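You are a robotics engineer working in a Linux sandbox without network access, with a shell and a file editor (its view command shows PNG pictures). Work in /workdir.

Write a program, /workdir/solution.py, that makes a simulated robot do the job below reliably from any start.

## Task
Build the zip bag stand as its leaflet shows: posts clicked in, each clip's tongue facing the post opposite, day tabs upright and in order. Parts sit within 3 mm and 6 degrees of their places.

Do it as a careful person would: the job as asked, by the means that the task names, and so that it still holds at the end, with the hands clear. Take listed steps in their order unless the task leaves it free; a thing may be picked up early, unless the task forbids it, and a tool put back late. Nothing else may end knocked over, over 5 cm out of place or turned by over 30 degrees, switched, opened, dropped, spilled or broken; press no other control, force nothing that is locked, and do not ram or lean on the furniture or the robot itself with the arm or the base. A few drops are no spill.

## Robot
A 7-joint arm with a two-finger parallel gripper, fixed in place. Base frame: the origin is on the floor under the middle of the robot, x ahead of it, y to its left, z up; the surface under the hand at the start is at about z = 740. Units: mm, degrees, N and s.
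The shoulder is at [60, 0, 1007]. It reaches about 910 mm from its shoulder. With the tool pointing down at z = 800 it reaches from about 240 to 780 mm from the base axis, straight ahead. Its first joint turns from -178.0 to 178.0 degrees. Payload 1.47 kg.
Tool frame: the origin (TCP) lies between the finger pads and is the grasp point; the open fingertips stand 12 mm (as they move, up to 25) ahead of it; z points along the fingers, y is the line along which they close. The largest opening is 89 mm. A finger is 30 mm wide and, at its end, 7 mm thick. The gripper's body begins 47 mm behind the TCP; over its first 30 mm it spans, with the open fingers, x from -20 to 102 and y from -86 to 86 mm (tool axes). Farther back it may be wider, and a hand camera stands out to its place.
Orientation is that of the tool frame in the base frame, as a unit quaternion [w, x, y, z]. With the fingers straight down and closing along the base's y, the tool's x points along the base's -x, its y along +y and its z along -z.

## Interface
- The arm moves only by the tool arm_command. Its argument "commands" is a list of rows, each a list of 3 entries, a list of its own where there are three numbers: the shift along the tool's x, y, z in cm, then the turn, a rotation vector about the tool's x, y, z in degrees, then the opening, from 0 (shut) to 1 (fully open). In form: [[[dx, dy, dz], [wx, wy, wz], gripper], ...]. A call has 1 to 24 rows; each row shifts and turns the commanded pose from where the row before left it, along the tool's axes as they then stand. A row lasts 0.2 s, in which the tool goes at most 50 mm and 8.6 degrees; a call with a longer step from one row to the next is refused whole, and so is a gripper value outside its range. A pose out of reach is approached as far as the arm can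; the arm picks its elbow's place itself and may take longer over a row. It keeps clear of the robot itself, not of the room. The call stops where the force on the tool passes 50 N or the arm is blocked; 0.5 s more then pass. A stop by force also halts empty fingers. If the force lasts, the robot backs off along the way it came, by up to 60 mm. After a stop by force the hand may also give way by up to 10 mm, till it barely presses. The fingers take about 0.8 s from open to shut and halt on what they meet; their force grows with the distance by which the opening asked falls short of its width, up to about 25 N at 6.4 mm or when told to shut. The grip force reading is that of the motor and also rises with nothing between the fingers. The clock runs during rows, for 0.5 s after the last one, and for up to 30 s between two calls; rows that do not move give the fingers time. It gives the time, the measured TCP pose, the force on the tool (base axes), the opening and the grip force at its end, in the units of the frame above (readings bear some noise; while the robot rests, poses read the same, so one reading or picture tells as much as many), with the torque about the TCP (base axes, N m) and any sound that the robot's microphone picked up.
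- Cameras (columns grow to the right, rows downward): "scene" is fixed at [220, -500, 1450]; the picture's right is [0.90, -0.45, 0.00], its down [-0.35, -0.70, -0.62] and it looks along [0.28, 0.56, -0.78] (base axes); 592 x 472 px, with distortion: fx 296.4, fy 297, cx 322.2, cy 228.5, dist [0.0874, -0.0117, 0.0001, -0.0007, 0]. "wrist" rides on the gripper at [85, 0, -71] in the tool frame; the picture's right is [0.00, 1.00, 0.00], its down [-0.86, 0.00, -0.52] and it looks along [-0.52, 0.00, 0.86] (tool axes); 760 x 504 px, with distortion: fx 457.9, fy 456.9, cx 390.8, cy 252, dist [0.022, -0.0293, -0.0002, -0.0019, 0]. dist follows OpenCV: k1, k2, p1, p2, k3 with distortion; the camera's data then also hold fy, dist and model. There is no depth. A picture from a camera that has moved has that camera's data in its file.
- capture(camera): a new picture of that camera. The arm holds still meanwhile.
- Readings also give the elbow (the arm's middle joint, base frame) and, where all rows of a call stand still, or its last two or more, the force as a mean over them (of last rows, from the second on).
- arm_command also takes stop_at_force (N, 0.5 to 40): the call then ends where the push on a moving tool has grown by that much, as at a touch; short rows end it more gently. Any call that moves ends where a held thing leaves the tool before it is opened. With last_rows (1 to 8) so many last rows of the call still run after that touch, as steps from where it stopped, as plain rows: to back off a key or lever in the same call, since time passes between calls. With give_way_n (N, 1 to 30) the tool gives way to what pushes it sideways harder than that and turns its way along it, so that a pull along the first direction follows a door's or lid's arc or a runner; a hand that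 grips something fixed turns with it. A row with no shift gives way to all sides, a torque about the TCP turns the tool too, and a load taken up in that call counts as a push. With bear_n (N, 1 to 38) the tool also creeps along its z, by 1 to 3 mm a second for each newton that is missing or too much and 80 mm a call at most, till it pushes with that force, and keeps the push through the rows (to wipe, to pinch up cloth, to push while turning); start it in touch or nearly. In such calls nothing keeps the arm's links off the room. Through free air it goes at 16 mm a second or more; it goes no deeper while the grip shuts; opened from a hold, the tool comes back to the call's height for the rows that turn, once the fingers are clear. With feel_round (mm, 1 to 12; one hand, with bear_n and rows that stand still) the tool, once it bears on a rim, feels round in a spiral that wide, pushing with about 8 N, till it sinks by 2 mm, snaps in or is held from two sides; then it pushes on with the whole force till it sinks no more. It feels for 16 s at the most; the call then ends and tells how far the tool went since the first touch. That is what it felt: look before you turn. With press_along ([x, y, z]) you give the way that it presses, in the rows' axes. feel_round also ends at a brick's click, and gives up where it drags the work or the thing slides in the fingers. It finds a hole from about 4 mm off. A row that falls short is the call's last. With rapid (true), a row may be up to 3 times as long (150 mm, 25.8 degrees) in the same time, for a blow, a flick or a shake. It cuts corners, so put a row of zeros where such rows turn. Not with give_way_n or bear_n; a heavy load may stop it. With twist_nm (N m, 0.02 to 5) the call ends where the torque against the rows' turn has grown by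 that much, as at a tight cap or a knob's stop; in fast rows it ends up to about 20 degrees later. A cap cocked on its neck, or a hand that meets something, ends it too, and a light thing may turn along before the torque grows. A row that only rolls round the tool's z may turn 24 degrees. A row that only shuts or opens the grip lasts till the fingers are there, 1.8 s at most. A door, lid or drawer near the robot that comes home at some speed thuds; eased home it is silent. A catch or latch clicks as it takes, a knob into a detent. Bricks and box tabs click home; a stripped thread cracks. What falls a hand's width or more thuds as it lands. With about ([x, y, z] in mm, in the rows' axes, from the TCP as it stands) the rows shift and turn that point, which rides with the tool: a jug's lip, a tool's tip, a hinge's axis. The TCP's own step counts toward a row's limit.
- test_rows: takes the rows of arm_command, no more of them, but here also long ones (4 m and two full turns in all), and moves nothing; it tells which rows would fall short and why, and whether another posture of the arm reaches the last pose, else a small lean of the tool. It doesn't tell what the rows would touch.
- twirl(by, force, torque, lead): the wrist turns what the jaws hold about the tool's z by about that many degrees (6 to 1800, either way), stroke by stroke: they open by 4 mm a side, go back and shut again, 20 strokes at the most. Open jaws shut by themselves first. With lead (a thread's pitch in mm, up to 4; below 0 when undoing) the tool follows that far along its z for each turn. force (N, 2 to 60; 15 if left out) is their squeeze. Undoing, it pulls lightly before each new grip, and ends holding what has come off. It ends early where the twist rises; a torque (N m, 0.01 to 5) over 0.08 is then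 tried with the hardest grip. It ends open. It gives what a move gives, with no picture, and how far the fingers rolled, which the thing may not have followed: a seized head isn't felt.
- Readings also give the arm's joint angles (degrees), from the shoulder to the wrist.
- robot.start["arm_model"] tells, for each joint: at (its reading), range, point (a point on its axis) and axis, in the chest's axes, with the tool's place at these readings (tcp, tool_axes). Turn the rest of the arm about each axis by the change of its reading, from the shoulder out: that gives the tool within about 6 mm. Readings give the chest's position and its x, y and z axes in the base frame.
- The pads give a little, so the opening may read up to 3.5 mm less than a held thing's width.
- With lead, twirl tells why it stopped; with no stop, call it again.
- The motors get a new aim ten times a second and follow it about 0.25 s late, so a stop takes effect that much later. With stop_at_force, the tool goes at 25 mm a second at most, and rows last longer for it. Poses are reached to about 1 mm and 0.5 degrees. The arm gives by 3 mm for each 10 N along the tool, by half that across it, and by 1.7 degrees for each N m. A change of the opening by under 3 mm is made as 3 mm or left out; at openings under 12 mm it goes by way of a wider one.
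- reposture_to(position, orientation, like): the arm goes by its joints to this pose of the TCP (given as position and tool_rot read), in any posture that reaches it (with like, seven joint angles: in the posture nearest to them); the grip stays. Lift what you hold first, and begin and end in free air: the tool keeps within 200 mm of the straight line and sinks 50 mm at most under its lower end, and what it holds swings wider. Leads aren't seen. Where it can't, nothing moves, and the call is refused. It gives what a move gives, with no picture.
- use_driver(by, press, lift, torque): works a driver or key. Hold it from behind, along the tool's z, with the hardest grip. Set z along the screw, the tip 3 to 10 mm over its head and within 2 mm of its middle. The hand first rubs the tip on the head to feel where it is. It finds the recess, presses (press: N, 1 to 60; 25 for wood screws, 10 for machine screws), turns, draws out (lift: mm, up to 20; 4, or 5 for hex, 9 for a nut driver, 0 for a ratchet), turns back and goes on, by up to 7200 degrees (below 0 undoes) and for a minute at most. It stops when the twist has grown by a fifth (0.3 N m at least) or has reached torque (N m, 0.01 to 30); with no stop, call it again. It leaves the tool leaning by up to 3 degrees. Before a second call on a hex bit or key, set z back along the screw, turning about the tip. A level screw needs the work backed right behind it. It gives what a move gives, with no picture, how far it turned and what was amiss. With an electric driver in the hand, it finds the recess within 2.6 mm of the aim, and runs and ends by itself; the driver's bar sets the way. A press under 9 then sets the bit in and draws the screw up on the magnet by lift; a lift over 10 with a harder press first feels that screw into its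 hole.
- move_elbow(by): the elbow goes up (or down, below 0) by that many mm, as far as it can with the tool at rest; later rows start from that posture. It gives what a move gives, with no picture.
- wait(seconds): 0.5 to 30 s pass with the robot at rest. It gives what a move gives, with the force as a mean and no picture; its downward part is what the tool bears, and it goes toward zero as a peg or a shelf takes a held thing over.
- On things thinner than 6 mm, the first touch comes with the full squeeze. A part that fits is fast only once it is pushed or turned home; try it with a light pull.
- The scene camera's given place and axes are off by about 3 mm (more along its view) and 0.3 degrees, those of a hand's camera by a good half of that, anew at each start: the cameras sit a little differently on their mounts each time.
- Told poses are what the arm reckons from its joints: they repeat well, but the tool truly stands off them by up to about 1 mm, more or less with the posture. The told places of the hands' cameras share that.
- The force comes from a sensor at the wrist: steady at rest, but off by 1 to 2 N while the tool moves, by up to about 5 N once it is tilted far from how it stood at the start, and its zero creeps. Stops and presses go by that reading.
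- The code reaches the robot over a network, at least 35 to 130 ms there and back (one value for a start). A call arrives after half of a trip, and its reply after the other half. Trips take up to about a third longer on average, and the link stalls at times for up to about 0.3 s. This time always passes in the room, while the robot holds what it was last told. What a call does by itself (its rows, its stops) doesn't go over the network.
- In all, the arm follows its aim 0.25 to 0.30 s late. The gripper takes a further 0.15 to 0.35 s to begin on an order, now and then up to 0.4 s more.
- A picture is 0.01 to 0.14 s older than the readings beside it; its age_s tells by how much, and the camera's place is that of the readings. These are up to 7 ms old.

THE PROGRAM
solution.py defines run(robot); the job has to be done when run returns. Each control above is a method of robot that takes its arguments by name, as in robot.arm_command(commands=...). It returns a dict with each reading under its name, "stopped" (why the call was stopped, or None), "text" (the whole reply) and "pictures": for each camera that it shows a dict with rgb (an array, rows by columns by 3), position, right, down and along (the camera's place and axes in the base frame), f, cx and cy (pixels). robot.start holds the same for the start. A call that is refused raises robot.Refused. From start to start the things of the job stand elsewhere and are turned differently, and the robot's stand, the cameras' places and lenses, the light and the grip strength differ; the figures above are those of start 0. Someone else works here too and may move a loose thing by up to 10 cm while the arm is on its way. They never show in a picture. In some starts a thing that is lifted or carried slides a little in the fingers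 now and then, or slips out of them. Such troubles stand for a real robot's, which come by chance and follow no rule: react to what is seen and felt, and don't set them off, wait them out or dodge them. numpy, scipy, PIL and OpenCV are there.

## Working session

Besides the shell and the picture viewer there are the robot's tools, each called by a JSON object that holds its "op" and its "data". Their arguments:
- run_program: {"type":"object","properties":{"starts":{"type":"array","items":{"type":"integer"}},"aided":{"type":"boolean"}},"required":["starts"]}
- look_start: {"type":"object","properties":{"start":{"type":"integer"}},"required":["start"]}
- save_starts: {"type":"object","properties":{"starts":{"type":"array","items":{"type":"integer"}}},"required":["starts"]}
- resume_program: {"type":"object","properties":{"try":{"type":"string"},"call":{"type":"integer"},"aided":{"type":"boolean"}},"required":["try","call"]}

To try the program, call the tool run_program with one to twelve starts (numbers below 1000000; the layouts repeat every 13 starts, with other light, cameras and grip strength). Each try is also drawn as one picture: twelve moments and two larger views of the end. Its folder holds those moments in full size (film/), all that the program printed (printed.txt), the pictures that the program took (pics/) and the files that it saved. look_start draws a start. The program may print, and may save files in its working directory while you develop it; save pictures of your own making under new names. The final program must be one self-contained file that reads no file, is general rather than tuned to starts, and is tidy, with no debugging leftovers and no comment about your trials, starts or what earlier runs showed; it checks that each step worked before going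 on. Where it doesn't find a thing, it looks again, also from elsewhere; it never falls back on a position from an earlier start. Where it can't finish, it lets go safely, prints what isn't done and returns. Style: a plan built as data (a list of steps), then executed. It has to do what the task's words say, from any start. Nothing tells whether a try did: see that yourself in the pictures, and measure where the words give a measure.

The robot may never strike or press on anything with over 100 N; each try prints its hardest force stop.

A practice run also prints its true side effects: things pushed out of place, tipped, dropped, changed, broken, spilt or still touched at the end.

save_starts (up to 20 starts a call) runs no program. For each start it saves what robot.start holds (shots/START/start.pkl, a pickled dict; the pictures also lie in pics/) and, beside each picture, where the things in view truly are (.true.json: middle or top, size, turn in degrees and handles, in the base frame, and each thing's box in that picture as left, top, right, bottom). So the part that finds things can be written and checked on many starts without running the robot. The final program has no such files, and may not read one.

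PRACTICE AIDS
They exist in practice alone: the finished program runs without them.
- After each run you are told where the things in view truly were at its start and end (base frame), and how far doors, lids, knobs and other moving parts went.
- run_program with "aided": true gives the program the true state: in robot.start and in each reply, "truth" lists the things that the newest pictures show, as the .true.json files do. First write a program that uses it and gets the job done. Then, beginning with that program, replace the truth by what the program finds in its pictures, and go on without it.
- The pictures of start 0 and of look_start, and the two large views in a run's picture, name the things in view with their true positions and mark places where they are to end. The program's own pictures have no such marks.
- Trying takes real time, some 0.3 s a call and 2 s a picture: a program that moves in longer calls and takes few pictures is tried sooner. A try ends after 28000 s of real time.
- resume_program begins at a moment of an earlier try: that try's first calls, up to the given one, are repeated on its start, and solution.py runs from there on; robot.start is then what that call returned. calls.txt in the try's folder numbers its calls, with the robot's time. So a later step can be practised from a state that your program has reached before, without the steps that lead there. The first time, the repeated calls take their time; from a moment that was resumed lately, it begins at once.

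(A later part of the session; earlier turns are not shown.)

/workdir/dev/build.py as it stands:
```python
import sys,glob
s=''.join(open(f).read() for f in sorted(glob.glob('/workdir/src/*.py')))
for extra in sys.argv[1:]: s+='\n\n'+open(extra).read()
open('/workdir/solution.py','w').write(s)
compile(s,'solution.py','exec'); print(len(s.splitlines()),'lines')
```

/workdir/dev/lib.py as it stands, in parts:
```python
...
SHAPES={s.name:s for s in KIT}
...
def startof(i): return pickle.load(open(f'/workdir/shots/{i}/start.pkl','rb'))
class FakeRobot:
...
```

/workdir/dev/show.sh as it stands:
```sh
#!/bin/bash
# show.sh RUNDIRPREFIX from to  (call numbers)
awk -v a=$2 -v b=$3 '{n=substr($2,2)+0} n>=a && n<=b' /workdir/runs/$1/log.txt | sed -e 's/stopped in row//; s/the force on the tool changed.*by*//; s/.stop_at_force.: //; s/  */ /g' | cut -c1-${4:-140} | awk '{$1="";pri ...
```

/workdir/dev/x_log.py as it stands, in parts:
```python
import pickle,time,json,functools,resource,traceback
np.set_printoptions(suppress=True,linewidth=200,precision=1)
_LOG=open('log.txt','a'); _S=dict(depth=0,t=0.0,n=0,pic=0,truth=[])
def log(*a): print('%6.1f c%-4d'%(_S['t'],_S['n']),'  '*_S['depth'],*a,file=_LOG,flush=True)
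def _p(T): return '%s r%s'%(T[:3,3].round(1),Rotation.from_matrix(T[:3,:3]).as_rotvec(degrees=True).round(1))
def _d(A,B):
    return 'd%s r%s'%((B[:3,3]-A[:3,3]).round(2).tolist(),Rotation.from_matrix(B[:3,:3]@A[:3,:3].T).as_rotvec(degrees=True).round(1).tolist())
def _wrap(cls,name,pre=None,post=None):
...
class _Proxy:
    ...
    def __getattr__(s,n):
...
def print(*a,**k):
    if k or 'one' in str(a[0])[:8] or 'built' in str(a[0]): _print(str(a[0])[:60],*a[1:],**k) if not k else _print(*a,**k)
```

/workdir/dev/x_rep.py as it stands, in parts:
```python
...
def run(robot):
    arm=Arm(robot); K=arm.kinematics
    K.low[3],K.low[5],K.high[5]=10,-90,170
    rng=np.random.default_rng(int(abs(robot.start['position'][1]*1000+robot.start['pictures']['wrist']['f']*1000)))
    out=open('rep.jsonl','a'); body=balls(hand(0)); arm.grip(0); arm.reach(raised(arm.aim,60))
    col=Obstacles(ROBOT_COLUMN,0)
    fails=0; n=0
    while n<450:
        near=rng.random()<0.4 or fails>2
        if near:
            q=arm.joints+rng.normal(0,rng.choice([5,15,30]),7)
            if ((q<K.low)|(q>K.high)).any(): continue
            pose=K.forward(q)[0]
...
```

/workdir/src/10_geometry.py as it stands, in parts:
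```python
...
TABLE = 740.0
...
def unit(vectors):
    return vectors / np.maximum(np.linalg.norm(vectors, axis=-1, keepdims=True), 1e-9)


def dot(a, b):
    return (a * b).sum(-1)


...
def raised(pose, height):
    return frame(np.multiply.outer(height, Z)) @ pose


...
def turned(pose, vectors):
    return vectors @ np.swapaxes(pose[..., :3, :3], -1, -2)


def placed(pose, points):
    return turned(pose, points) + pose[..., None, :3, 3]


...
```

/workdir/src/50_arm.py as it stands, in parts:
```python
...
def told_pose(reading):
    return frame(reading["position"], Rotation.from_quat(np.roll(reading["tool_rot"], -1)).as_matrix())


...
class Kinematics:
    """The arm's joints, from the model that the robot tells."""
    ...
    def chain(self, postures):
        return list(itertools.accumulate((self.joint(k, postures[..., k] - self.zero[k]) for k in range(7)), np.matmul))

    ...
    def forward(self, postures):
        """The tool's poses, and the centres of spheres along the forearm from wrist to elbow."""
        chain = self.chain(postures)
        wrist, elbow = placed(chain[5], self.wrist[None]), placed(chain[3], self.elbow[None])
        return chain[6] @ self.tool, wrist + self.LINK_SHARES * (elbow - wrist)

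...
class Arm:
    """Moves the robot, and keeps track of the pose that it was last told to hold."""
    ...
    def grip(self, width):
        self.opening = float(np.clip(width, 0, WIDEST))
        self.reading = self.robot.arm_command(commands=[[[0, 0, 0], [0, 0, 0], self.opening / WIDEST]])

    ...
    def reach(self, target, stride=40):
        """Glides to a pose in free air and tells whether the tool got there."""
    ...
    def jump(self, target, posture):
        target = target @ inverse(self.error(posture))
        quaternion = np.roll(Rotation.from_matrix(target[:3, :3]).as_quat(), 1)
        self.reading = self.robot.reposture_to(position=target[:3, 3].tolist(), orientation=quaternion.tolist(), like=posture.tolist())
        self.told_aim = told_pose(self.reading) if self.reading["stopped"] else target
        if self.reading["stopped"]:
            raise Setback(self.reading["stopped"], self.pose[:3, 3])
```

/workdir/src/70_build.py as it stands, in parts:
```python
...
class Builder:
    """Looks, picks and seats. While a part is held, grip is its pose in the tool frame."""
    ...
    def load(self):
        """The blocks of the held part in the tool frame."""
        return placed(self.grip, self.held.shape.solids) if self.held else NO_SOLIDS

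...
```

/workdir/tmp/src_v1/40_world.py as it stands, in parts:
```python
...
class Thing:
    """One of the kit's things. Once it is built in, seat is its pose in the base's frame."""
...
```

View /workdir/tmp/a.png

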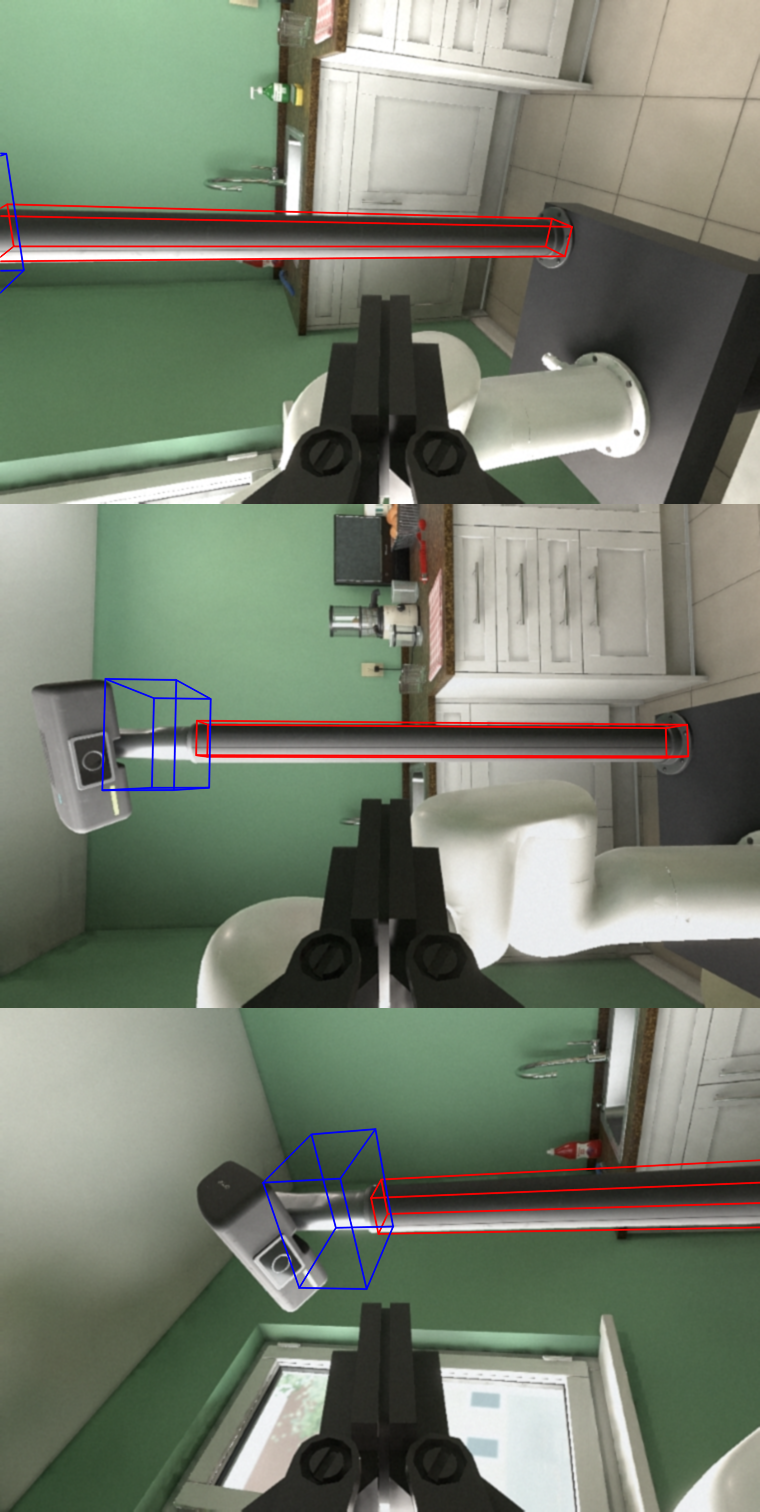

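```bash
cd /workdir
cat >> dev/lib.py <<'EOF'
def runworld(run,name,i=None):
    d=pickle.load(open(f'/workdir/runs/{run}/w_{name}.pkl','rb')); b=Builder(FakeRobot(int(run.split('start')[1])%13)); w=b.world
    for n,p,s in d['things']:
        t=Thing(SHAPES[n],p); t.seat=s; w.things.append(t)
    w.clutter,w.walls,w.floor=d['clutter'],d['walls'],TABLE; b.arm.errors=d['errors']; b.done={k:w.things[v] for k,v in d['done'].items()}
    b.arm.reading=dict(b.arm.reading); b.arm.reading['joint angles']=d['joints']; return b
EOF
cat > dev/t23.py <<'EOF'
from lib import *
R=[]
for run in sorted(glob.glob('/workdir/runs/014*')):
    if os.path.exists(run+'/rep.jsonl'): R+=[json.loads(l) for l in open(run+'/rep.jsonl')]
K=Kinematics(startof(2))
def md(q,off):
    ch=K.chain(q); e=placed(ch[3],K.elbow[None])[0]; a=turned(ch[3],K.axes[3][None])[0]
    up=placed(ch[2],K.points[2][None])[0]
    return min(np.linalg.norm((p)[:2]-[-100,170]) for p in (e+off[0]*a,e+off[1]*a,up))
for off in ((0,0),(-40,40),(-60,0),(0,60),(-30,60),(-60,30)):
    ok=sorted(md(np.array(r['q1']),off) for r in R if r['res']=='ok'); no=sorted(md(np.array(r['q']),off) for r in R if r['res'][:2]=='re')
    print(off,np.round(ok[:8]),np.round(no))
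EOF
python3 dev/t23.py; dev/show.sh 013_start2 425 450 200;  dev/show.sh 013_start1 238 290 200; dev/show.sh 013_start7 360 385 200
```

```text
(0, 0) [55. 56. 65. 65. 69. 72. 73. 74.] [ 22.  32.  45.  48.  50.  60.  62.  62.  69.  80.  82.  86. 102. 126. 129. 130. 133. 151. 190. 411. 526.]
(-40, 40) [55. 56. 65. 65. 69. 72. 72. 73.] [ 22.  31.  32.  36.  45.  47.  48.  50.  61.  62.  80.  81.  90.  91.  99. 109. 119. 151. 190. 389. 526.]
(-60, 0) [55. 56. 65. 65. 69. 72. 73. 74.] [ 22.  32.  34.  48.  50.  60.  62.  62.  69.  71.  73.  79.  85.  86. 126. 129. 133. 151. 190. 411. 526.]
(0, 60) [54. 55. 55. 56. 59. 63. 64. 65.] [ 22.  22.  28.  29.  32.  45.  48.  50.  54.  58.  72.  80.  82. 102. 103. 113. 130. 151. 190. 378. 526.]
(-30, 60) [54. 55. 55. 56. 59. 63. 64. 65.] [ 22.  22.  28.  29.  32.  45.  48.  50.  54.  58.  72.  80.  82. 100. 102. 103. 113. 151. 190. 378. 526.]
(-60, 30) [55. 56. 65. 65. 69. 72. 73. 74.] [ 22.  32.  34.  38.  41.  48.  50.  57.  62.  67.  71.  73.  79.  85. 101. 112. 122. 151. 190. 394. 526.]
 c425 glide -> short [ 0.7 -0.7 -0.4] F[ 0.4 0.1 -0.4] w40.4 {8}
 c425 is_seated -> front middle clip True sup 0.93 d[0.67, -0.41, -0.5] r[-0.1, 1.6, 0.1]
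 c425 do ======== front right clip cpu 77 rss 359
 c425 choose -> direct at [ 609. -580. 753.] cost 6.1 tilt 15/15 open 41/27
 c425 pick
 c427 recognise -> pic 97 clip sup 0.84 d[0.15, -0.15, 0.02] r[-0.0, -0.0, -0.7]
 c429 glide -> short [-1.3 0.6 -1.2] F[-0.3 -0.3 -0.6] w40.4 {4}
 c430 glide -> short [-0.9 0.8 -0.4] F[-0.1 0. -0.4] w40.4 {4}
 c431 grip -> 0.0: 26.8 F[-0.2 -0.5 -0.5]
 c431 lift
 c432 glide -> short [-0.9 0.2 0.3] F[-0.1 -0.3 -0.9] w26.8 {10}
 c433 measure_grip -> pic 98 sup 0.77 d[-1.25, -0.11, -0.43] r[-0.1, -0.3, 0.1]
 c433 seat
 c433 line_up
 c434 refused reposture_to [-44. 51. 4. 35. 8. 103. 50.] it found no way there; nothing moved
 c435 refused reposture_to [-53. 54. 32. 35. -13. 103. 57.] it found no way there; nothing moved
 c436 refused reposture_to [-35. 53. -23. 34. 29. 106. 44.] it found no way there; nothing moved
 c438 refused reposture_to [ 41. 10. -73. 31. -11. 85. -49.] it found no way there; nothing moved
 c439 refused reposture_to [ 30. 18. -61. 30. -13. 83. -62.] it found no way there; nothing moved
 c440 refused reposture_to [ 29. 21. -60. 35. -12. 82. -61.] it found no way there; nothing moved
 c441 refused reposture_to [ 60. 7. -89. 43. -8. 90. -19.] it found no way there; nothing moved
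 c442 refused reposture_to [ 61. 15. -89. 47. -3. 93. -16.] it found no way there; nothing moved
 c442 !! line_up SETBACK there is no clear way
 c442 recover
 c444 glide -> short [-0.2 -0. 0.3] F[-1.2 -0.6 -2.3] w26.8 {12}
 c444 do ======== front right clip cpu 79 rss 359
 c444 seat
 c444 line_up
 c445 refused reposture_to [ 30. 18. -61. 30. -13. 83. -62.] it found no way there; nothing moved
 c446 refused reposture_to [ 29. 22. -60. 34. -12. 82. -61.] it found no way there; nothing moved
 c447 refused reposture_to [ 60. 7. -89. 43. -8. 91. -19.] it found no way there; nothing moved
 c448 refused reposture_to [ 60. 15. -89. 47. -3. 93. -17.] it found no way there; nothing moved
 c448 !! line_up SETBACK there is no clear way
 c448 recover
 c450 glide -> short [0. 0.2 0.9] F[-1.3 -0.8 -2. ] w26.8 {12}
 c450 do ======== front right clip cpu 80 rss 359
 c450 seat
 c450 line_up
 c239 grip -> 32.1: 32.0 F[-0.2 0.5 -0.3]
 c240 glide -> short [0.8 1.5 0.3] F[-0.2 0.4 0. ] w32.0 {8}
 c242 glide -> short [ 0.2 -0.6 0.7] F[-0.1 0.5 -0.5] w32.0 {8}
 c242 is_seated -> front middle post True sup 0.91 d[0.58, -0.23, -0.54] r[-0.1, 0.3, -0.5]
 c242 do ======== front right post cpu 45 rss 333
 c242 choose -> direct at [830. 282. 749.] cost 8.1 tilt 32/60 open 76/22
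 c242 pick
 c243 grip -> 76.0: 76.4 F[-0.6 0.6 -0.4]
 c243 !! pick SETBACK there is no clear way
 c243 recover
 c245 glide -> short [ 0.3 -0.9 0.7] F[-0.1 0.5 -0.2] w76.4 {12}
 c245 do ======== front right post cpu 48 rss 333
 c245 choose -> direct at [830. 282. 749.] cost 8.5 tilt 32/60 open 76/22
 c245 pick
 c245 !! pick SETBACK there is no clear way
 c245 recover
 c247 glide -> short [-0. -1.1 1.1] F[-0.3 0.4 0. ] w76.4 {12}
 c247 do ======== front right post cpu 51 rss 333
 c247 choose -> direct at [830. 282. 749.] cost 9.2 tilt 32/60 open 76/22
 c247 pick
 c247 !! pick SETBACK there is no clear way
 c247 recover
 c249 glide -> short [ 0.3 -0.9 0.3] F[-0.3 0.3 -0.2] w76.4 {12}
 c249 do ======== front right post cpu 53 rss 333
 c249 choose -> direct at [830. 282. 749.] cost 11.9 tilt 35/60 open 50/22
 c249 pick
 c250 grip -> 49.9: 49.7 F[-0.4 0.5 0.1]
 c250 !! pick SETBACK there is no clear way
 c250 recover
 c252 glide -> short [-0.8 -1. 0.3] F[-0.4 0.4 -0.3] w49.7 {12}
 c252 do ======== front right post cpu 56 rss 333
 c252 choose -> direct at [830. 282. 749.] cost 12.1 tilt 32/60 open 76/22
 c252 pick
 c253 grip -> 76.0: 76.4 F[-0.4 0.5 -0.3]
 c253 !! pick SETBACK there is no clear way
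 c253 recover
 c255 glide -> short [ 0.2 -0.8 0.8] F[-0.3 0.4 0. ] w76.4 {12}
 c255 do ======== front right post cpu 59 rss 333
 c255 choose -> direct at [830. 282. 749.] cost 12.5 tilt 32/60 open 76/22
 c255 pick
 c255 !! pick SETBACK there is no clear way
 c255 recover
 c257 glide -> short [ 0. -1. 0.2] F[-0.4 0.5 -0.2] w76.4 {12}
 c257 do ======== front right post cpu 63 rss 333
 c257 choose -> direct at [830. 282. 749.] cost 13.2 tilt 32/60 open 76/22
 c257 pick
 c258 refused reposture_to [ 108. 65. -143. 136. 69. 69. 131.] it found no way there; nothing moved
 c260 refused reposture_to [ 108. 65. -143. 136. 69. 69. 131.] it found no way there; nothing moved
 c260 !! pick SETBACK there is no clear way
 c260 recover
 c262 glide -> short [-0. 0.3 -0.1] F[-0.1 0.6 -0.6] w76.4 {12}
 c262 do ======== front right post cpu 67 rss 333
 c262 choose -> RELAY at [830. 282. 749.] cost 10.3 tilt 47/47 open 68/22
 c262 pick
 c263 grip -> 68.0: 68.4 F[-0.3 0.5 -0.6]
 c263 !! pick SETBACK there is no clear way
 c263 recover
 c265 glide -> short [-0.1 0.3 0.1] F[-0.2 0.7 -0.6] w68.4 {12}
 c265 do ======== front right post cpu 71 rss 333
 c265 choose -> RELAY at [830. 282. 749.] cost 10.1 tilt 35/32 open 56/22
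 c265 pick
 c266 grip -> 55.7: 55.6 F[-0.2 0.7 -0.6]
 c271 recognise -> pic 69 post sup 0.78 d[-1.01, 0.11, -0.0] r[-0.0, -0.0, -0.1]
 c273 glide -> short [-0.7 -0.4 -0.2] F[-0.1 0.5 -0.4] w55.6 {4}
 c274 glide -> short [-0.7 -0.6 -0.6] F[-0.2 0.5 -0.5] w55.6 {4}
 c275 grip -> 0.0: 23.7 F[-0.4 0.2 0.3]
 c275 lift
 c276 glide -> short [-0.4 -0.6 0.5] F[-0.1 0.4 -0.8] w23.7 {10}
 c277 measure_grip -> pic 70 sup 0.29 d[-1.72, 0.22, -25.96] r[-0.0, -25.3, 0.1]
 c277 lay_down
 c281 glide -> short [-0.6 -0.7 1.4] F[-0.6 1. 1.9] w22.4 {4}
 c282 glide -> short [-0.2 -0.6 -4.3] F[-0.1 0.4 -0.3] w22.4 {3} STOP 5:
 c282 release
 c284 grip -> 33.7: 34.1 F[-0.1 0.3 0. ]
 c285 glide -> short [-0.1 -0.2 -0.3] F[-0.2 0.7 -0.5] w34.1 {8}
 c287 glide -> short [0.1 0.2 0.9] F[-0.3 0.4 -0.4] w34.1 {8}
 c287 recognise -> pic 71 post sup 0.00 d[0.0, 0.0, 0.0] r[0.0, 0.0, 0.0]
 c287 !! lay_down SETBACK the post did not stay where it was laid
 c287 recover
 c289 glide -> short [0.4 0.6 0.9] F[-0.1 0.2 -0.7] w34.1 {12}
 c289 rescan [[195.0, -304.0], [525.0, 26.0]]
 c290 grip -> 0.0: 0.0 F[-0.2 0.4 -0.4]
 c360 glide -> short [0.3 0.4 2.5] F[-1.2 2.3 2.7] w28.8 {5}
 c361 glide -> short [ 0.6 0.5 -11.7] F[0. 1.6 0.2] w28.8 {12} STOP 8:
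 c361 release
 c363 grip -> 38.8: 39.2 F[-0.5 0.4 -0.7]
 c364 glide -> short [0.9 2.3 0.1] F[-0.6 0.6 -0.9] w39.2 {8}
 c366 glide -> short [ 0.5 0.9 -0.1] F[-0.7 0.2 -0.6] w39.2 {8}
 c366 is_seated -> back middle clip True sup 0.93 d[0.09, -0.17, 0.04] r[0.1, -0.3, -0.3]
 c366 do ======== back right clip cpu 56 rss 346
 c366 choose -> direct at [ 456. -363. 754.] cost -0.0 tilt 0/0 open 43/29
 c366 pick
 c367 grip -> 42.7: 42.4 F[-0.7 0.2 -0.8]
 c367 !! pick SETBACK there is no clear way
 c367 recover
 c369 glide -> short [0.1 1.6 0.2] F[-0.6 0.2 -0.5] w42.4 {12}
 c369 do ======== back right clip cpu 59 rss 346
 c369 choose -> direct at [ 456. -363. 754.] cost 1.0 tilt 15/15 open 43/29
 c369 pick
 c371 recognise -> pic 87 clip sup 0.95 d[0.5, 0.06, 0.03] r[-0.0, 0.0, -0.0]
 c373 glide -> short [-0.1 1.5 -0.7] F[-0.9 0. -0.3] w42.4 {4}
 c374 glide -> short [-0.2 1.8 0.3] F[-0.4 0. -0.7] w42.4 {4}
 c375 grip -> 0.0: 28.8 F[-0.6 0.1 -0.5]
 c375 lift
 c376 glide -> short [-0.1 1.4 -0.2] F[-0.7 0.2 -0.9] w28.8 {10}
 c377 measure_grip -> pic 88 sup 0.93 d[0.78, 0.04, -0.4] r[0.0, 1.6, -0.0]
 c377 seat
 c377 line_up
 c377 !! line_up SETBACK the grip does not suit the seat
 c377 recover
 c379 glide -> short [ 0.1 0.6 -0.6] F[-0.6 0.3 -0.8] w28.8 {12}
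 c379 lay_down
 c382 glide -> short [-1.1 0.1 0.6] F[-1.1 0.5 -0.7] w28.8 {4}
 c383 glide -> short [-1.3 0.2 -3.7] F[-0.9 0.5 -0.2] w28.8 {3} STOP 5:
 c383 release
 c385 grip -> 38.8: 39.2 F[-1. 0.4 -0.6]
```

```bash
cd /workdir; cat > dev/t24.py <<'EOF'
from lib import *
np.set_printoptions(precision=0)
for run in ('013_start2','013_start8','013_start9'):
    b=runworld(run,'end'); K=b.arm.kinematics; T,L=K.forward(b.arm.joints); print(run,b.arm.joints,T[:3,3],T[:3,2].round(2)*100,L[0],L[-1])
    C=[json.loads(l) for l in open(f'/workdir/runs/{run}/caps.jsonl')]; print('  last pic',C[-1]['pic'],C[-1]['joints'])
for q in ([-44,51,4,35,8,103,50],[41,10,-73,31,-11,85,-49],[61,15,-89,47,-3,93,-16]):
    T,L=K.forward(np.array(q,float)); print(q,T[:3,3],np.linalg.norm(L[0]-K.shoulder))
for a in range(10,60,4): print(a,np.linalg.norm(K.forward(np.array([0,0,0,a,0,0,0.]))[1][0]-K.shoulder).round(1),end='; ')
EOF
python3 dev/t24.py; tail -32 runs/013_start2/calls.txt | head -12; grep -c . runs/013_start2/calls.txt; grep -n "c43[0-9]" runs/013_start2/log.txt | cut -c1-40; grep -n -B1 -A3 " 8[0-9][0-9]\.[0-9] s capture" runs/013_start2/calls.txt | tail -20
```

```text
013_start2 [ 37. -25. -30. 124. -13.  79.  12.] [ 429.   -1. 1050.] [  -0.   -0. -100.] [ 356.  -16. 1297.] [   9.  -72. 1291.]
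  last pic 99 [4.4, 1.6, -4.5, 144.7, 0.3, 48.4, -0.7]
013_start8 [ -76.  -13.   52.   95. -141.  -46.  102.] [ 567.  -43. 1201.] [ 81.  -0. -59.] [ 403.  -87. 1395.] [  92.   43. 1300.]
  last pic 64 [-113.5, 46.5, 95.7, 166.0, -149.5, 17.5, 93.3]
013_start9 [ -57.  -40.   21.   95. -138.  -46.  126.] [ 448.   -0. 1396.] [ 96. -22. -18.] [ 217.   23. 1508.] [  -7.  137. 1263.]
  last pic 164 [20.2, -14.7, 25.9, 162.0, -94.2, 25.1, 134.5]
[-44, 51, 4, 35, 8, 103, 50] [ 558. -392. 1001.] 645.2497427508124
[41, 10, -73, 31, -11, 85, -49] [ 463. -192. 1574.] 647.2254779985059
[61, 15, -89, 47, -3, 93, -16] [ 522. -130. 1437.] 634.6401493992569
10 644.8; 14 646.9; 18 648.2; 22 648.8; 26 648.6; 30 647.6; 34 645.8; 38 643.3; 42 639.9; 46 635.8; 50 630.9; 54 625.3; 58 618.8; 420 842.8 s arm_command
421 843.7 s arm_command
422 845.5 s arm_command
423 846.3 s arm_command
424 848.1 s arm_command
425 849.0 s arm_command
426 850.8 s arm_command
427 851.7 s arm_command
428 853.5 s arm_command
429 854.4 s arm_command
430 856.1 s arm_command
431 857.0 s arm_command
451
363: 831.2 c430       glide -> short [-0
364: 832.5 c431       grip -> 0.0: 26.8 
365: 832.5 c431       lift 
366: 836.5 c432         glide -> short [
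367: 836.5 c433       measure_grip -> pi
368: 836.5 c433     seat 
369: 836.5 c433       line_up 
370: 836.5 c434         refused repostur
371: 836.5 c435         refused repostur
372: 836.5 c436         refused repostur
373: 840.2 c438         refused repostur
374: 840.2 c439         refused repostur
408-408 810.7 s arm_command
409:409 810.7 s capture
410-410 814.5 s arm_command
411-411 822.8 s reposture_to
412:412 822.9 s capture
413-413 824.3 s arm_command
414-414 829.4 s arm_command
415-415 831.2 s arm_command
--
417-417 836.5 s arm_command
418:418 836.5 s capture
419-419 840.2 s reposture_to
420-420 842.8 s arm_command
421-421 843.7 s arm_command
--
448-448 890.0 s arm_command
449:449 890.1 s capture
450-450 893.8 s arm_command
451-451 895.5 s reposture_to
```

```bash
cd /workdir; python3 - <<'EOF'
s=open('dev/x_rep.py').read()
s=s.replace("arm.grip(0); arm.reach(raised(arm.aim,60))","arm.opening=0; print(arm.joints, arm.width)\n    for q in ([61,15,-89,47,-3,93,-16],):\n        try: arm.jump(K.forward(np.array(q,float))[0],np.array(q,float)); print('ok',arm.joints)\n        except robot.Refused as e: print(e)")
s=s.replace("n<450","n<250").replace("dt=arm","w=arm.width,dt=arm").replace("+robot.start['pictures']['wrist']['f']*1000","")
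s=s.replace("arm=Arm(robot);","import pickle\n    st=pickle.load(open('/workdir/shots/2/start.pkl','rb'))\n    rs=robot.start\n    class P:\n        start=st; Refused=robot.Refused\n        def __getattr__(s,n): return getattr(robot,n)\n    arm=Arm(P()); arm.reading=rs; arm.told_aim=told_pose(rs);")
open('dev/x_rep2.py','w').write(s)
EOF
python3 dev/build.py dev/x_rep2.py
```

```text
1666 lines
```

{"op": "resume_program", "data": {"try": "013_start2", "call": 419, "aided": true}}

```text
start 2: the program ran to its end; ended at 1193 s after 251 calls; force stops 0; side effects: bs clip2 is still touched; picture: runs/016_start2/film.png
truly, at the start (base frame, mm): grey rail middle [720.0, -252.0, 747.0], turned -85.0 degrees; grey rail middle [775.0, -250.0, 747.0], turned -90.0 degrees; green bag clip middle [517.0, -569.0, 753.0], turned 101.0 degrees; green bag clip middle [517.0, -510.0, 753.0], turned 69.0 degrees; green bag clip middle [609.0, -581.0, 753.0], turned -68.0 degrees; green bag clip middle [589.0, -503.0, 753.0], turned -90.0 degrees; green bag clip middle [465.0, -449.0, 753.0], turned 99.0 degrees; green bag clip middle [378.0, -547.0, 753.0], turned 83.0 degrees; yellow day tab middle [735.0, -5.0, 769.0], turned -90.0 degrees; red day tab middle [773.0, -5.0, 769.0], turned -90.0 degrees; blue day tab middle [697.0, -5.0, 769.0], turned -90.0 degrees; white post middle [636.0, 89.0, 749.0], turned 49.0 degrees; white post middle [376.0, -20.0, 749.0], turned -130.0 degrees; white post middle [842.0, 32.0, 749.0], turned -17.0 degrees; white post middle [376.0, -230.0, 749.0], turned -129.0 degrees; white post middle [713.0, 65.0, 749.0], turned -126.0 degrees
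truly, at the end (base frame, mm): grey rail middle [654.0, -251.0, 821.0], turned -90.0 degrees; grey rail middle [558.0, -250.0, 821.0], turned -90.0 degrees; green bag clip middle [562.0, -250.0, 880.0], turned 90.0 degrees; green bag clip middle [650.0, -136.0, 880.0], turned -89.0 degrees; green bag clip middle [407.0, 502.0, 1202.0], turned -143.0 degrees; green bag clip middle [650.0, -250.0, 880.0], turned -90.0 degrees; green bag clip middle [562.0, -136.0, 880.0], turned 87.0 degrees; green bag clip middle [650.0, -365.0, 880.0], turned -91.0 degrees; yellow day tab middle [735.0, -5.0, 769.0], turned -90.0 degrees; red day tab middle [773.0, -5.0, 769.0], turned -90.0 degrees; blue day tab middle [697.0, -5.0, 769.0], turned -90.0 degrees; white post middle [558.0, -250.0, 823.0], turned 90.0 degrees; white post middle [654.0, -250.0, 823.0], turned 90.0 degrees; white post middle [558.0, -135.0, 823.0], turned 89.0 degrees; white post middle [654.0, -365.0, 823.0], turned 89.0 degrees; white post middle [558.0, -365.0, 823.0], turned 91.0 degrees
[  -3.    41.3  -30.2   28.6  -14.3   76.3 -100.5] 26.8
it found no way there; nothing moved
```

```bash
cd /workdir; sed -i 's/014\*/016*/' dev/t20.py; python3 dev/t20.py | head -90; wc -l runs/016_start2/rep.jsonl; grep -c '"ok"' runs/016_start2/rep.jsonl
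```

```text
re    7   58  -28   38  -14   80 -106 |   27   24  -40   94  -49   71   78 | d183 tcp  603 -247 1064 elb  212   41 1260 elb0  333    7 1125 
re    7   58  -28   38  -14   80 -106 |   74   19  -95   97   43   90  123 | d228 tcp  557   33 1098 elb  135   73 1286 elb0  333    7 1125 
re  -10   58  -35   41  -20   86 -111 |   -4   18  -42   47    3  136  -78 | d 50 tcp  378 -223 1249 elb  186  -44 1273 elb0  321  -79 1126 
re  -34  -12   16   83  -35   49  169 |   30  -68  -43  129    2   69 -127 | d296 tcp  366 -106 1215 elb -146 -158 1153 elb0   57   20 1304 
re  -43   -2    2   87  -30   40  171 |  -40   23   -4   69  -28   13  157 | d 27 tcp  628 -516 1326 elb  183 -108 1255 elb0   91  -26 1302 
re   25  -16    6   82   28   68  136 |   -4   24   14   45  -22  100 -155 | d291 tcp  642  -26 1237 elb  224    2 1255 elb0   27   -9 1303 
ok  -51  -14   10  131   17   34  140 |   27  -64  -40  129  -30   49  135 | d 77 tcp  414 -209 1247 elb -144 -142 1171 elb0   54   22 1304 -> 56
re  -15  -41   12  127   37   63   88 |  -10   45  -22   34   21  132  -87 | d175 tcp  554 -122 1078 elb  294  -61 1180 elb0  -87   52 1261 
re  -74  -18  100   40  -13  133 -138 | -162  -70   32   33  134  138 -141 | d147 tcp  663   75 1105 elb  317   55 1147 elb0   83  108 1283 
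re  -88   44   96   96  -13   38  134 |  -16   78  105   73 -133  152 -102 | d236 tcp  630   16 1026 elb  347  -31 1080 elb0  118 -196 1223 
re  -79   43  103   85   -6   40  124 | -152  -51   60   83   76  148 -118 | d241 tcp  462 -106 1181 elb  268   61 1211 elb0  147 -178 1229 
re  -79   43  103   85   -6   40  124 | -159  -52   84   75   47   56  -93 | d216 tcp  598 -433 1208 elb  292   32 1191 elb0  147 -178 1229 
re  -78   34   98   88    1   34  115 |  -86   24  101   93  -12   94  -50 | d165 tcp  508   13 1115 elb  119 -107 1278 elb0  143 -143 1255 
re  -75   23   90   79   -6   29  110 | -136  -35   75   92   17   68  -58 | d168 tcp  455 -380 1186 elb  209   74 1254 elb0  140  -95 1278 
re -105    2  102   53   23   82   62 | -171  -50  101   65   47  100  -67 | d129 tcp  570 -309 1035 elb  296  -14 1188 elb0  110  -12 1300 
re  -94    3  103   58   12   75   68 |   42  -27  -70  113  -35   82 -146 | d214 tcp  362 -322 1023 elb    7 -114 1277 elb0  111   -8 1300 
re  -86   -3  103   57   17   78   64 |  -32   37   46   41  -23  105 -133 | d196 tcp  649 -117 1154 elb  255  -80 1217 elb0  109   31 1299 
ok  -92   -9   97   61   16   72   69 | -170  -86   27   72  142  161   98 | d125 tcp  591  -43 1105 elb  349   28 1074 elb0  114   53 1295 -> 28
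re -126  -71   48   52  118  156   82 |  -67   30  124   78  -29  122    9 | d147 tcp  397  123 1239 elb  146  -93 1276 elb0  246  193 1135 
re -160  -76   36   45  -80  159   97 | -160  -81   24   68 -108  168  105 | d 28 tcp  431  198 1228 elb  333   75 1100 elb0  328   67 1117 
re -170  -63   43   54  -91  145   66 | -145  -70  -66   74 -145  164   82 | d108 tcp  382  395 1159 elb  253  192 1128 elb0  307   10 1173 
re -153  -59   22   34  -93  152   55 | -140  -75  -44   43 -154  156  -32 | d 87 tcp  454  392 1095 elb  244  204 1121 elb0  269   85 1201 
re -166  -65   16   35 -142  164   91 | -159  -70   17   38 -132  168   85 | d  9 tcp  443  244 1200 elb  305   78 1157 elb0  300   46 1178 
re -139  -79   15   38 -159  164  112 | -144  -82   15   42 -149  168  109 | d 10 tcp  422  343 1088 elb  297  155 1099 elb0  278  171 1114 
re -140  -85   18   43 -157  159  111 | -144  -81    8   51 -164  169  108 | d 10 tcp  448  326 1113 elb  290  161 1106 elb0  292  171 1082 
re -157  -52  -12   61 -128  139   70 | -139  -66   18   57 -116  127   84 | d 29 tcp  294  406 1454 elb  257  148 1173 elb0  238   88 1229 
re -160  -58   15   68 -122  167   38 | -169  -79   44   64 -129  151   19 | d 28 tcp  539  114 1292 elb  341   16 1102 elb0  272   63 1206 
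re -154  -99   24   78 -139  163  104 | -148  -99   32   81 -147  169   99 | d  8 tcp  498  253 1076 elb  326  132 1003 elb0  337  109 1010 
[-171. -100. -109.   22. -169.   29. -156.] [131.  65. 140. 141. 123. 167. 171.]
250 runs/016_start2/rep.jsonl
224
```

```bash
cd /workdir; cat > dev/t25.py <<'EOF'
from lib import *
R=[json.loads(l) for l in open('/workdir/runs/016_start2/rep.jsonl')]
R.append(dict(q0=[-3,41.3,-30.2,28.6,-14.3,76.3,-100.5],q=[61,15,-89,47,-3,93,-16],res='refused*'))
for q in ([-58,16,51,111,-97,21,21],[-61,-2,49,124,-71,6,7]): R.append(dict(q0=[-113.5,46.5,95.7,166.0,-149.5,17.5,93.3],q=q,res='refused8'))
K=Kinematics(startof(2)); out=[]
ang=lambda a,b:np.degrees(np.arccos(np.clip(dot(a,b),-1,1)))
for r in R:
    if 'q' not in r: continue
    q0,q=np.array(r['q0']),np.array(r['q1'] if r['res']=='ok' else r['q'],float); T,L=K.forward(np.linspace(q0,q,41))
    up=T[:,2,:3]; tilt=np.degrees(np.arccos(-T[:,2,2]))
    a,b=ang(up,up[0]),ang(up,up[-1]); P=T[:,:3,3]; w=unit(P[-1]-P[0]); s=np.clip((P-P[0])@w,0,np.linalg.norm(P[-1]-P[0]))
    sw=np.linalg.norm(P-P[0]-s[:,None]*w,axis=1).max()
    out.append((r['res'][:8],a.max()-a[-1],np.minimum(a,b).max(),(a+b).max()-a[-1],a[-1],tilt.max()-max(tilt[0],tilt[-1]),sw,min(P[0,2],P[-1,2])-P[:,2].min(),np.abs(q-q0).max(),P[:,2].max(),r.get('dt',0)))
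print('res over minab detour total tiltover swing sink dq top dt')
for o in sorted(out,key=lambda o:-o[3])[:45]: print('%-8s'%o[0],' '.join('%5.0f'%x for x in o[1:]))
print()
for o in sorted(out,key=lambda o:-o[3])[45:]:
    if o[0]!='ok': print('%-8s'%o[0],' '.join('%5.0f'%x for x in o[1:]))
EOF
python3 dev/t25.py
```

```text
res over minab detour total tiltover swing sink dq top dt
refused     39    96   116    80     0    68     0   217  1350     0
refused     46    69   114    26     0    47    13   236  1196     0
refused     48    48    96    34     0    60     0   291  1416     0
refused     39    41    80    40     0    86     0   214  1450     0
refused      9    75    54    99     0    56     0   168  1404     0
refused     23    31    53    29     0    32     0   229  1098     0
refused      1    85    51   121     0    74     0   296  1456     0
refused     12    44    41    52     0   106     0   197  1442     0
ok          11    38    40    37    10    77     0   201  1212     5
refused      0    57    35    80     0    50     0   109  1439     0
ok           0    34    30    47     0    29     0   171  1105     4
refused      4    22    28    18     7    75     0   147  1248     0
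ok           0    41    28    60     0    37     0   143  1145     4
refused      0    59    23    97     0    27     0   184  1068     0
refused      4    34    23    50     0    79     0   129  1470     0
ok          10    28    23    43     0    88     1   192  1378     5
refused      6    44    23    71     0    41     0   165  1318     0
ok           3    51    21    87     0    30     0   316  1124     7
ok           0    21    16    32     0   100     0   218  1092     5
refused*     0    38     8    70     3    60     0    84  1437     0
ok           0    21     8    40     0    78     9    80  1285     3
ok           0     3     7     4     0    28     0    40  1326     2
refused      1    16     6    32     0    74     0   175  1233     0
refused8     0    30     6    54     0   116    37    86  1057     0
ok           0    38     5    72     0    31     0    63  1285     2
refused      0    19     5    33     0    21     0    50  1249     0
refused      0    51     4    99     0    53     0   242  1326     0
refused      0    37     4    72     0    45     0    87  1368     0
ok           0    30     2    60     0    14     0    97  1402     3
ok           0    25     2    48     0    84     1    47  1165     2
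ok           0    18     2    35     0    42     0    28  1307     2
refused8     0    30     1    59     0   100    16    72  1039     0
ok           0    21     1    41     0    12     0    48  1281     2
refused      0    14     1    29     0    65     0   148  1363     0
ok           0     8     1    15     0    11     0    18  1623     2
ok           0    24     1    48     2    57     0    50  1321     2
ok           0     7     1    14     0    20     0    35  1363     2
ok           0    16     1    33     0    16     6    27  1048     1
ok           0     2     1     4     0     7     0    22  1353     2
ok           0    11     1    22     0    17     0    26  1445     2
ok           0    13     1    26     0    25     0    25  1428     1
ok           0    28     1    57     0    28     0    35  1328     2
ok           0    16     1    31     0     4     0    31  1140     1
ok           0    28     1    56     0    35     0    30  1401     2
ok           0    26     0    52     0    55     0    43  1437     2

refused      0    16     0    32     0     9     0    28  1289     0
refused      0    19     0    39     0    15     0    29  1370     0
refused      0     9     0    19     0     9     0    28  1344     0
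refused      0    23     0    46     0     4     0    30  1454     0
refused      0     3     0     7     0     1     0    10  1216     0
refused      0     4     0     7     0     0     0    10  1090     0
refused      0     8     0    16     0     4     0    10  1113     0
refused      0     2     0     4     0     0     0     8  1094     0
```

```bash
cd /workdir; dev/show.sh 013_start9 326 360 170; echo ......; dev/show.sh 013_start9 482 490 170; echo .....; dev/show.sh 013_start9 540 660 150 | grep -v "glide -> short .*{\(4\|8\|12\|10\)}$"
```

```text
 c327 glide -> short [-0.5 -0.9 -1.1] F[-0.2 0.3 0.2] w43.2 {4}
 c328 glide -> short [ 0.3 -0.7 -1. ] F[0. 0.4 0. ] w43.2 {4}
 c329 grip -> 0.0: 29.2 F[-0.2 0.4 0.1]
 c329 lift
 c330 glide -> short [-0.3 0.2 -0.8] F[ 0. 0.4 -0.1] w29.2 {10}
 c331 measure_grip -> pic 88 sup 0.86 d[-0.79, -0.07, 1.76] r[-0.0, -5.3, 0.0]
 c331 seat
 c331 line_up
 c334 glide -> short [ 0.4 -0.3 0.8] F[ 0.4 -0.2 -0.1] w29.2 {4}
 c335 measure_grip -> pic 89 sup 0.89 d[-0.8, -0.1, 1.13] r[0.0, -3.9, -0.0]
 c335 locate_base -> sup 0.71 d[0.23, -0.23, 0.07] r[0.0, 0.0, -0.0]
 c336 glide -> short [-0.7 -0.3 -0.8] F[ 0.4 -0.3 -0.3] w29.2 {4}
 c337 glide -> short [-0.4 -0.5 -0.6] F[ 0.5 0. -0.3] w29.2 {4}
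 c338 measure_grip -> pic 90 sup 0.89 d[0.05, -0.06, -0.09] r[-0.0, -0.3, 0.0]
 c338 locate_base -> sup 0.69 d[-0.4, -0.28, 0.02] r[0.0, 0.0, -0.0]
 c339 glide -> short [-0.4 -0.5 0.2] F[ 0.3 -0.1 -0.2] w29.2 {4}
 c340 glide -> short [ -1.1 -1.2 -17.8] F[ 1.7 0. -0.3] w29.2 {5} STOP 9:
 c341 feel_round -> d[1.6, -0.79, -12.97] r[-0.2, -0.6, 0.8] F[0.5 0.1 0.1] 1: it sank and bears again, or is held from two sides; the commanded pose is now the mea
 c343 glide -> short [ 0.1 -0. -4.6] F[-0.4 -0.2 -0.2] w29.2 {5} STOP 3:
 c345 glide -> short [ 0.2 -0.3 -0.6] F[ 0.4 -0.1 -0.4] w29.2 {12}
 c345 !! seat SETBACK the part did not find its seat
 c345 recover
 c347 glide -> short [-0.2 -0.1 -0.5] F[ 0.3 -0.2 -0.2] w29.2 {12}
 c347 do ======== back left clip cpu 51 rss 349
 c347 seat
 c347 line_up
 c348 glide -> short [ 0.1 -0.2 -0.6] F[ 0.2 -0.2 -0.6] w28.9 {8}
 c350 glide -> short [-0.2 -0.2 -0.3] F[ 0.4 0. -0.2] w28.9 {4}
 c351 measure_grip -> pic 91 sup 0.89 d[-0.06, -0.01, 0.06] r[-0.0, -0.0, -0.0]
 c351 locate_base -> sup 0.70 d[0.08, 0.11, -0.06] r[0.0, 0.0, 0.0]
 c352 glide -> short [-0. -0. -0.2] F[ 0.4 0.2 -0.1] w28.9 {4}
 c353 glide -> short [ -1.1 -0.8 -18.5] F[ 1. -0.1 0.2] w28.9 {5} STOP 8:
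 c354 feel_round -> d[1.69, 0.12, -13.57] r[-0.3, -0.9, 1.0] F[0.4 0.3 0.1] 1: it sank and bears again, or is held from two sides; the commanded pose is now the mea
 c356 glide -> short [ 0.2 -0. -4.8] F[-0.4 -0.1 0.2] w28.9 {5} STOP 3:
 c358 glide -> short [ 0.4 -0.3 0.6] F[ 0.3 -0.1 -0.4] w28.9 {12}
 c358 !! seat SETBACK the part did not find its seat
 c358 recover
 c360 glide -> short [0. 0.3 0.7] F[ 0.1 0.2 -0.5] w28.9 {12}
 c360 lay_down
......
 c483 recognise -> pic 115 clip sup 0.93 d[0.02, -0.54, 0.01] r[-0.0, -0.0, 0.7]
 c485 glide -> short [-0.7 -0.7 -0.7] F[0.4 0.1 0.1] w42.5 {4}
 c486 glide -> short [-0.8 -1. -0.7] F[ 0.3 0. -0.2] w42.5 {4}
 c487 grip -> 0.0: 0.0 F[ 0.3 -0.1 -0.1]
 c488 grip -> 42.7: 42.8 F[ 0.4 -0.2 0. ]
 c488 !! pick SETBACK the fingers did not close squarely on the clip
 c488 recover
 c490 glide -> short [-0.5 -1. -0.6] F[ 0.1 0.1 -0.1] w42.8 {12}
 c490 rescan [[446.0, -582.0], [776.0, -252.0]]
.....
 c540 grip -> 0.0: 28.9 F[0.3 0.9 0.1]
 c540 lift
 c542 measure_grip -> pic 130 sup 0.86 d[-0.95, -0.21, 0.59] r[-0.0, 0.3, -0.0]
 c542 seat
 c542 line_up
 c543 refused reposture_to [-44. 21. 20. 91. 6. 63. 54.] it found no way there; nothing moved
 c544 refused reposture_to [-46. 20. 22. 82. 5. 72. 56.] it found no way there; nothing moved
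 c545 refused reposture_to [-44. 10. 21. 96. 9. 67. 55.] it found no way there; nothing moved
 c546 refused reposture_to [-43. 22. 21. 67. 4. 84. 58.] it found no way there; nothing moved
 c547 reposture_to thud the held thing left the tool; the commanded pose is now the measured one
 c547 !! line_up SETBACK the held thing left the tool; the commanded pose is now the measured one
 c547 recover
 c547 !! recover SETBACK the clip slipped out
 c547 recover
 c548 glide -> short [0. 0.1 0.3] F[ 0.3 0.8 -0.3] w0.0 {} STOP 1: the held thing left the tool; th
 c549 rescan [[289.0, -534.0], [619.0, -204.0]]
 c561 rescan -> {}
 c561 do ======== front left clip cpu 88 rss 349
 c561 choose -> direct at [ 345. -378. 754.] cost -0.7 tilt 15/15 open 43/29
 c561 pick
 c562 grip -> 42.7: 42.8 F[-0.2 -0.2 -0.6]
 c564 recognise -> pic 137 clip sup 0.71 d[-0.27, 0.03, 0.01] r[-0.0, -0.0, -0.3]
 c568 grip -> 0.0: 28.9 F[ 0.1 0.5 -0.2]
 c568 lift
 c570 measure_grip -> pic 138 sup 0.75 d[-0.78, -0.14, 1.46] r[-0.0, 3.8, -0.0]
 c570 seat
 c570 line_up
 c573 measure_grip -> pic 139 sup 0.39 d[-0.07, -0.02, -0.92] r[-0.0, -3.5, 0.0]
 c573 locate_base -> sup 0.74 d[-0.13, 0.06, 0.14] r[-0.0, 0.0, 0.1]
 c576 measure_grip -> pic 140 sup 0.28 d[2.17, -0.08, -1.6] r[-0.0, 8.0, -0.0]
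 c576 locate_base -> sup 0.74 d[0.32, -0.33, 0.09] r[-0.0, 0.0, -0.0]
 c579 measure_grip -> pic 141 sup 0.80 d[-0.66, 0.25, 0.17] r[-0.0, -6.7, 0.0]
 c579 locate_base -> sup 0.73 d[0.05, 0.09, -0.01] r[-0.0, 0.0, 0.0]
 c580 !! line_up SETBACK the part or the base has shifted
 c580 recover
 c582 do ======== front left clip cpu 92 rss 349
 c582 seat
 c582 line_up
 c585 measure_grip -> pic 142 sup 0.80 d[-0.08, -0.04, 0.72] r[-0.0, 5.4, 0.0]
 c585 locate_base -> sup 0.75 d[0.07, 0.15, -0.07] r[-0.0, -0.0, 0.0]
 c588 measure_grip -> pic 143 sup 0.46 d[-0.33, 0.09, -0.25] r[0.0, -6.3, 0.0]
 c588 locate_base -> sup 0.73 d[-0.16, -0.26, -0.0] r[-0.0, 0.0, 0.0]
 c591 measure_grip -> pic 144 sup 0.75 d[-1.3, -0.22, 1.51] r[-0.0, -4.8, -0.0]
 c591 locate_base -> sup 0.73 d[-0.35, 0.24, 0.0] r[-0.0, -0.0, -0.0]
 c592 !! line_up SETBACK the part or the base has shifted
 c592 recover
 c594 do ======== front left clip cpu 93 rss 349
 c594 seat
 c594 line_up
 c597 measure_grip -> pic 145 sup 0.77 d[0.16, -0.01, 0.4] r[-0.0, 8.1, 0.0]
 c597 locate_base -> sup 0.72 d[0.37, -0.13, -0.06] r[0.0, -0.0, 0.0]
 c600 measure_grip -> pic 146 sup 0.76 d[-4.86, 0.07, 1.98] r[-0.0, -52.1, 0.0]
 c600 locate_base -> sup 0.73 d[0.0, 0.3, 0.03] r[-0.0, -0.0, 0.0]
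 c600 !! line_up SETBACK the part or the base has shifted
 c600 recover
 c602 do ======== front left clip cpu 93 rss 349
 c602 seat
 c602 line_up
 c607 measure_grip -> pic 147 sup 0.40 d[-0.46, 0.06, -0.62] r[-0.0, -12.2, 0.0]
 c607 locate_base -> sup 0.69 d[-0.01, -0.41, 0.26] r[-0.0, -0.0, -0.1]
 c607 !! line_up SETBACK the part or the base has shifted
 c607 recover
 c609 do ======== front left clip cpu 94 rss 349
 c609 seat
 c609 line_up
 c613 measure_grip -> pic 148 sup 0.75 d[3.78, -0.07, -4.81] r[-0.0, -0.0, -0.0]
 c613 locate_base -> sup 0.72 d[0.2, 0.02, -0.07] r[0.0, -0.0, 0.0]
 c616 measure_grip -> pic 149 sup 0.30 d[0.21, -0.02, -0.34] r[-0.0, -0.3, 0.0]
 c616 locate_base -> sup 0.71 d[-0.11, -0.15, 0.07] r[-0.0, -0.0, -0.0]
 c618 glide -> short [ -0.7 -0.2 -20.2] F[ 0.7 -0.3 0. ] w28.9 {5} STOP 7:
 c619 feel_round -> d[4.64, -0.58, -4.02] r[-0.2, -0.4, 1.5] F[ 3.8 -3.6 8.5] None None | time_s: 1066.8
 c621 glide -> short [ 0.1 -0.5 -16.2] F[ 0.4 -0.4 0.3] w28.9 {5} STOP 4:
 c623 !! seat SETBACK the part did not find its seat
 c623 recover
 c625 do ======== front left clip cpu 95 rss 349
 c625 seat
 c625 line_up
 c629 measure_grip -> pic 150 sup 0.80 d[-0.05, -0.01, 0.24] r[0.0, -0.4, -0.0]
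 c629 locate_base -> sup 0.67 d[-1.26, 0.26, -0.14] r[0.0, -0.0, 0.3]
 c631 glide -> short [ -1. 0.2 -20.2] F[ 0.2 0.2 -0.4] w28.9 {5} STOP 7:
 c632 feel_round -> d[8.55, 1.4, -6.29] r[-0.2, -0.4, 1.5] F[1.1 3.6 6. ] None None | time_s: 1095.6
 c634 glide -> short [ -0.1 2.5 -14. ] F[1.4 1.2 0.4] w28.9 {5} STOP 3:
 c636 !! seat SETBACK the part did not find its seat
 c636 recover
 c638 lay_down
 c644 glide -> short [ 0.5 -0.2 -4.9] F[0.3 0.2 0.3] w28.9 {3} STOP 4:
 c644 release
 c646 grip -> 38.9: 39.1 F[ 0.1 0.3 -0.1]
 c649 recognise -> pic 151 clip sup 0.46 d[3.83, -0.3, -0.25] r[129.2, -0.2, 124.9]
 c649 !! lay_down SETBACK the clip did not stay where it was laid
 c649 recover
 c651 rescan [[192.0, 55.0], [522.0, 385.0]]
 c652 grip -> 0.0: 0.0 F[ 0.5 0.2 -0.2]
 c658 rescan -> {}
 c658 rescan [[179.0, -543.0], [509.0, -213.0]]
```

```bash
cd /workdir; python3 - <<'EOF'
import cv2,glob,os,numpy as np
F=sorted(glob.glob('runs/013_start9/pics/*_wrist.png'),key=lambda f:int(os.path.basename(f).split('_')[0]))
ims=[]
for n in (87,88,89,90,91,92,137,138,139,141,150,151):
    im=cv2.imread(F[n])[130:430,240:540]; im=cv2.resize(im,None,fx=1.2,fy=1.2); cv2.putText(im,str(n),(5,25),0,0.9,(0,0,255),2); ims.append(im)
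cv2.imwrite('tmp/a.png',np.vstack([np.hstack(ims[k:k+4]) for k in (0,4,8)]))
EOF
```

```text
(no output)
```

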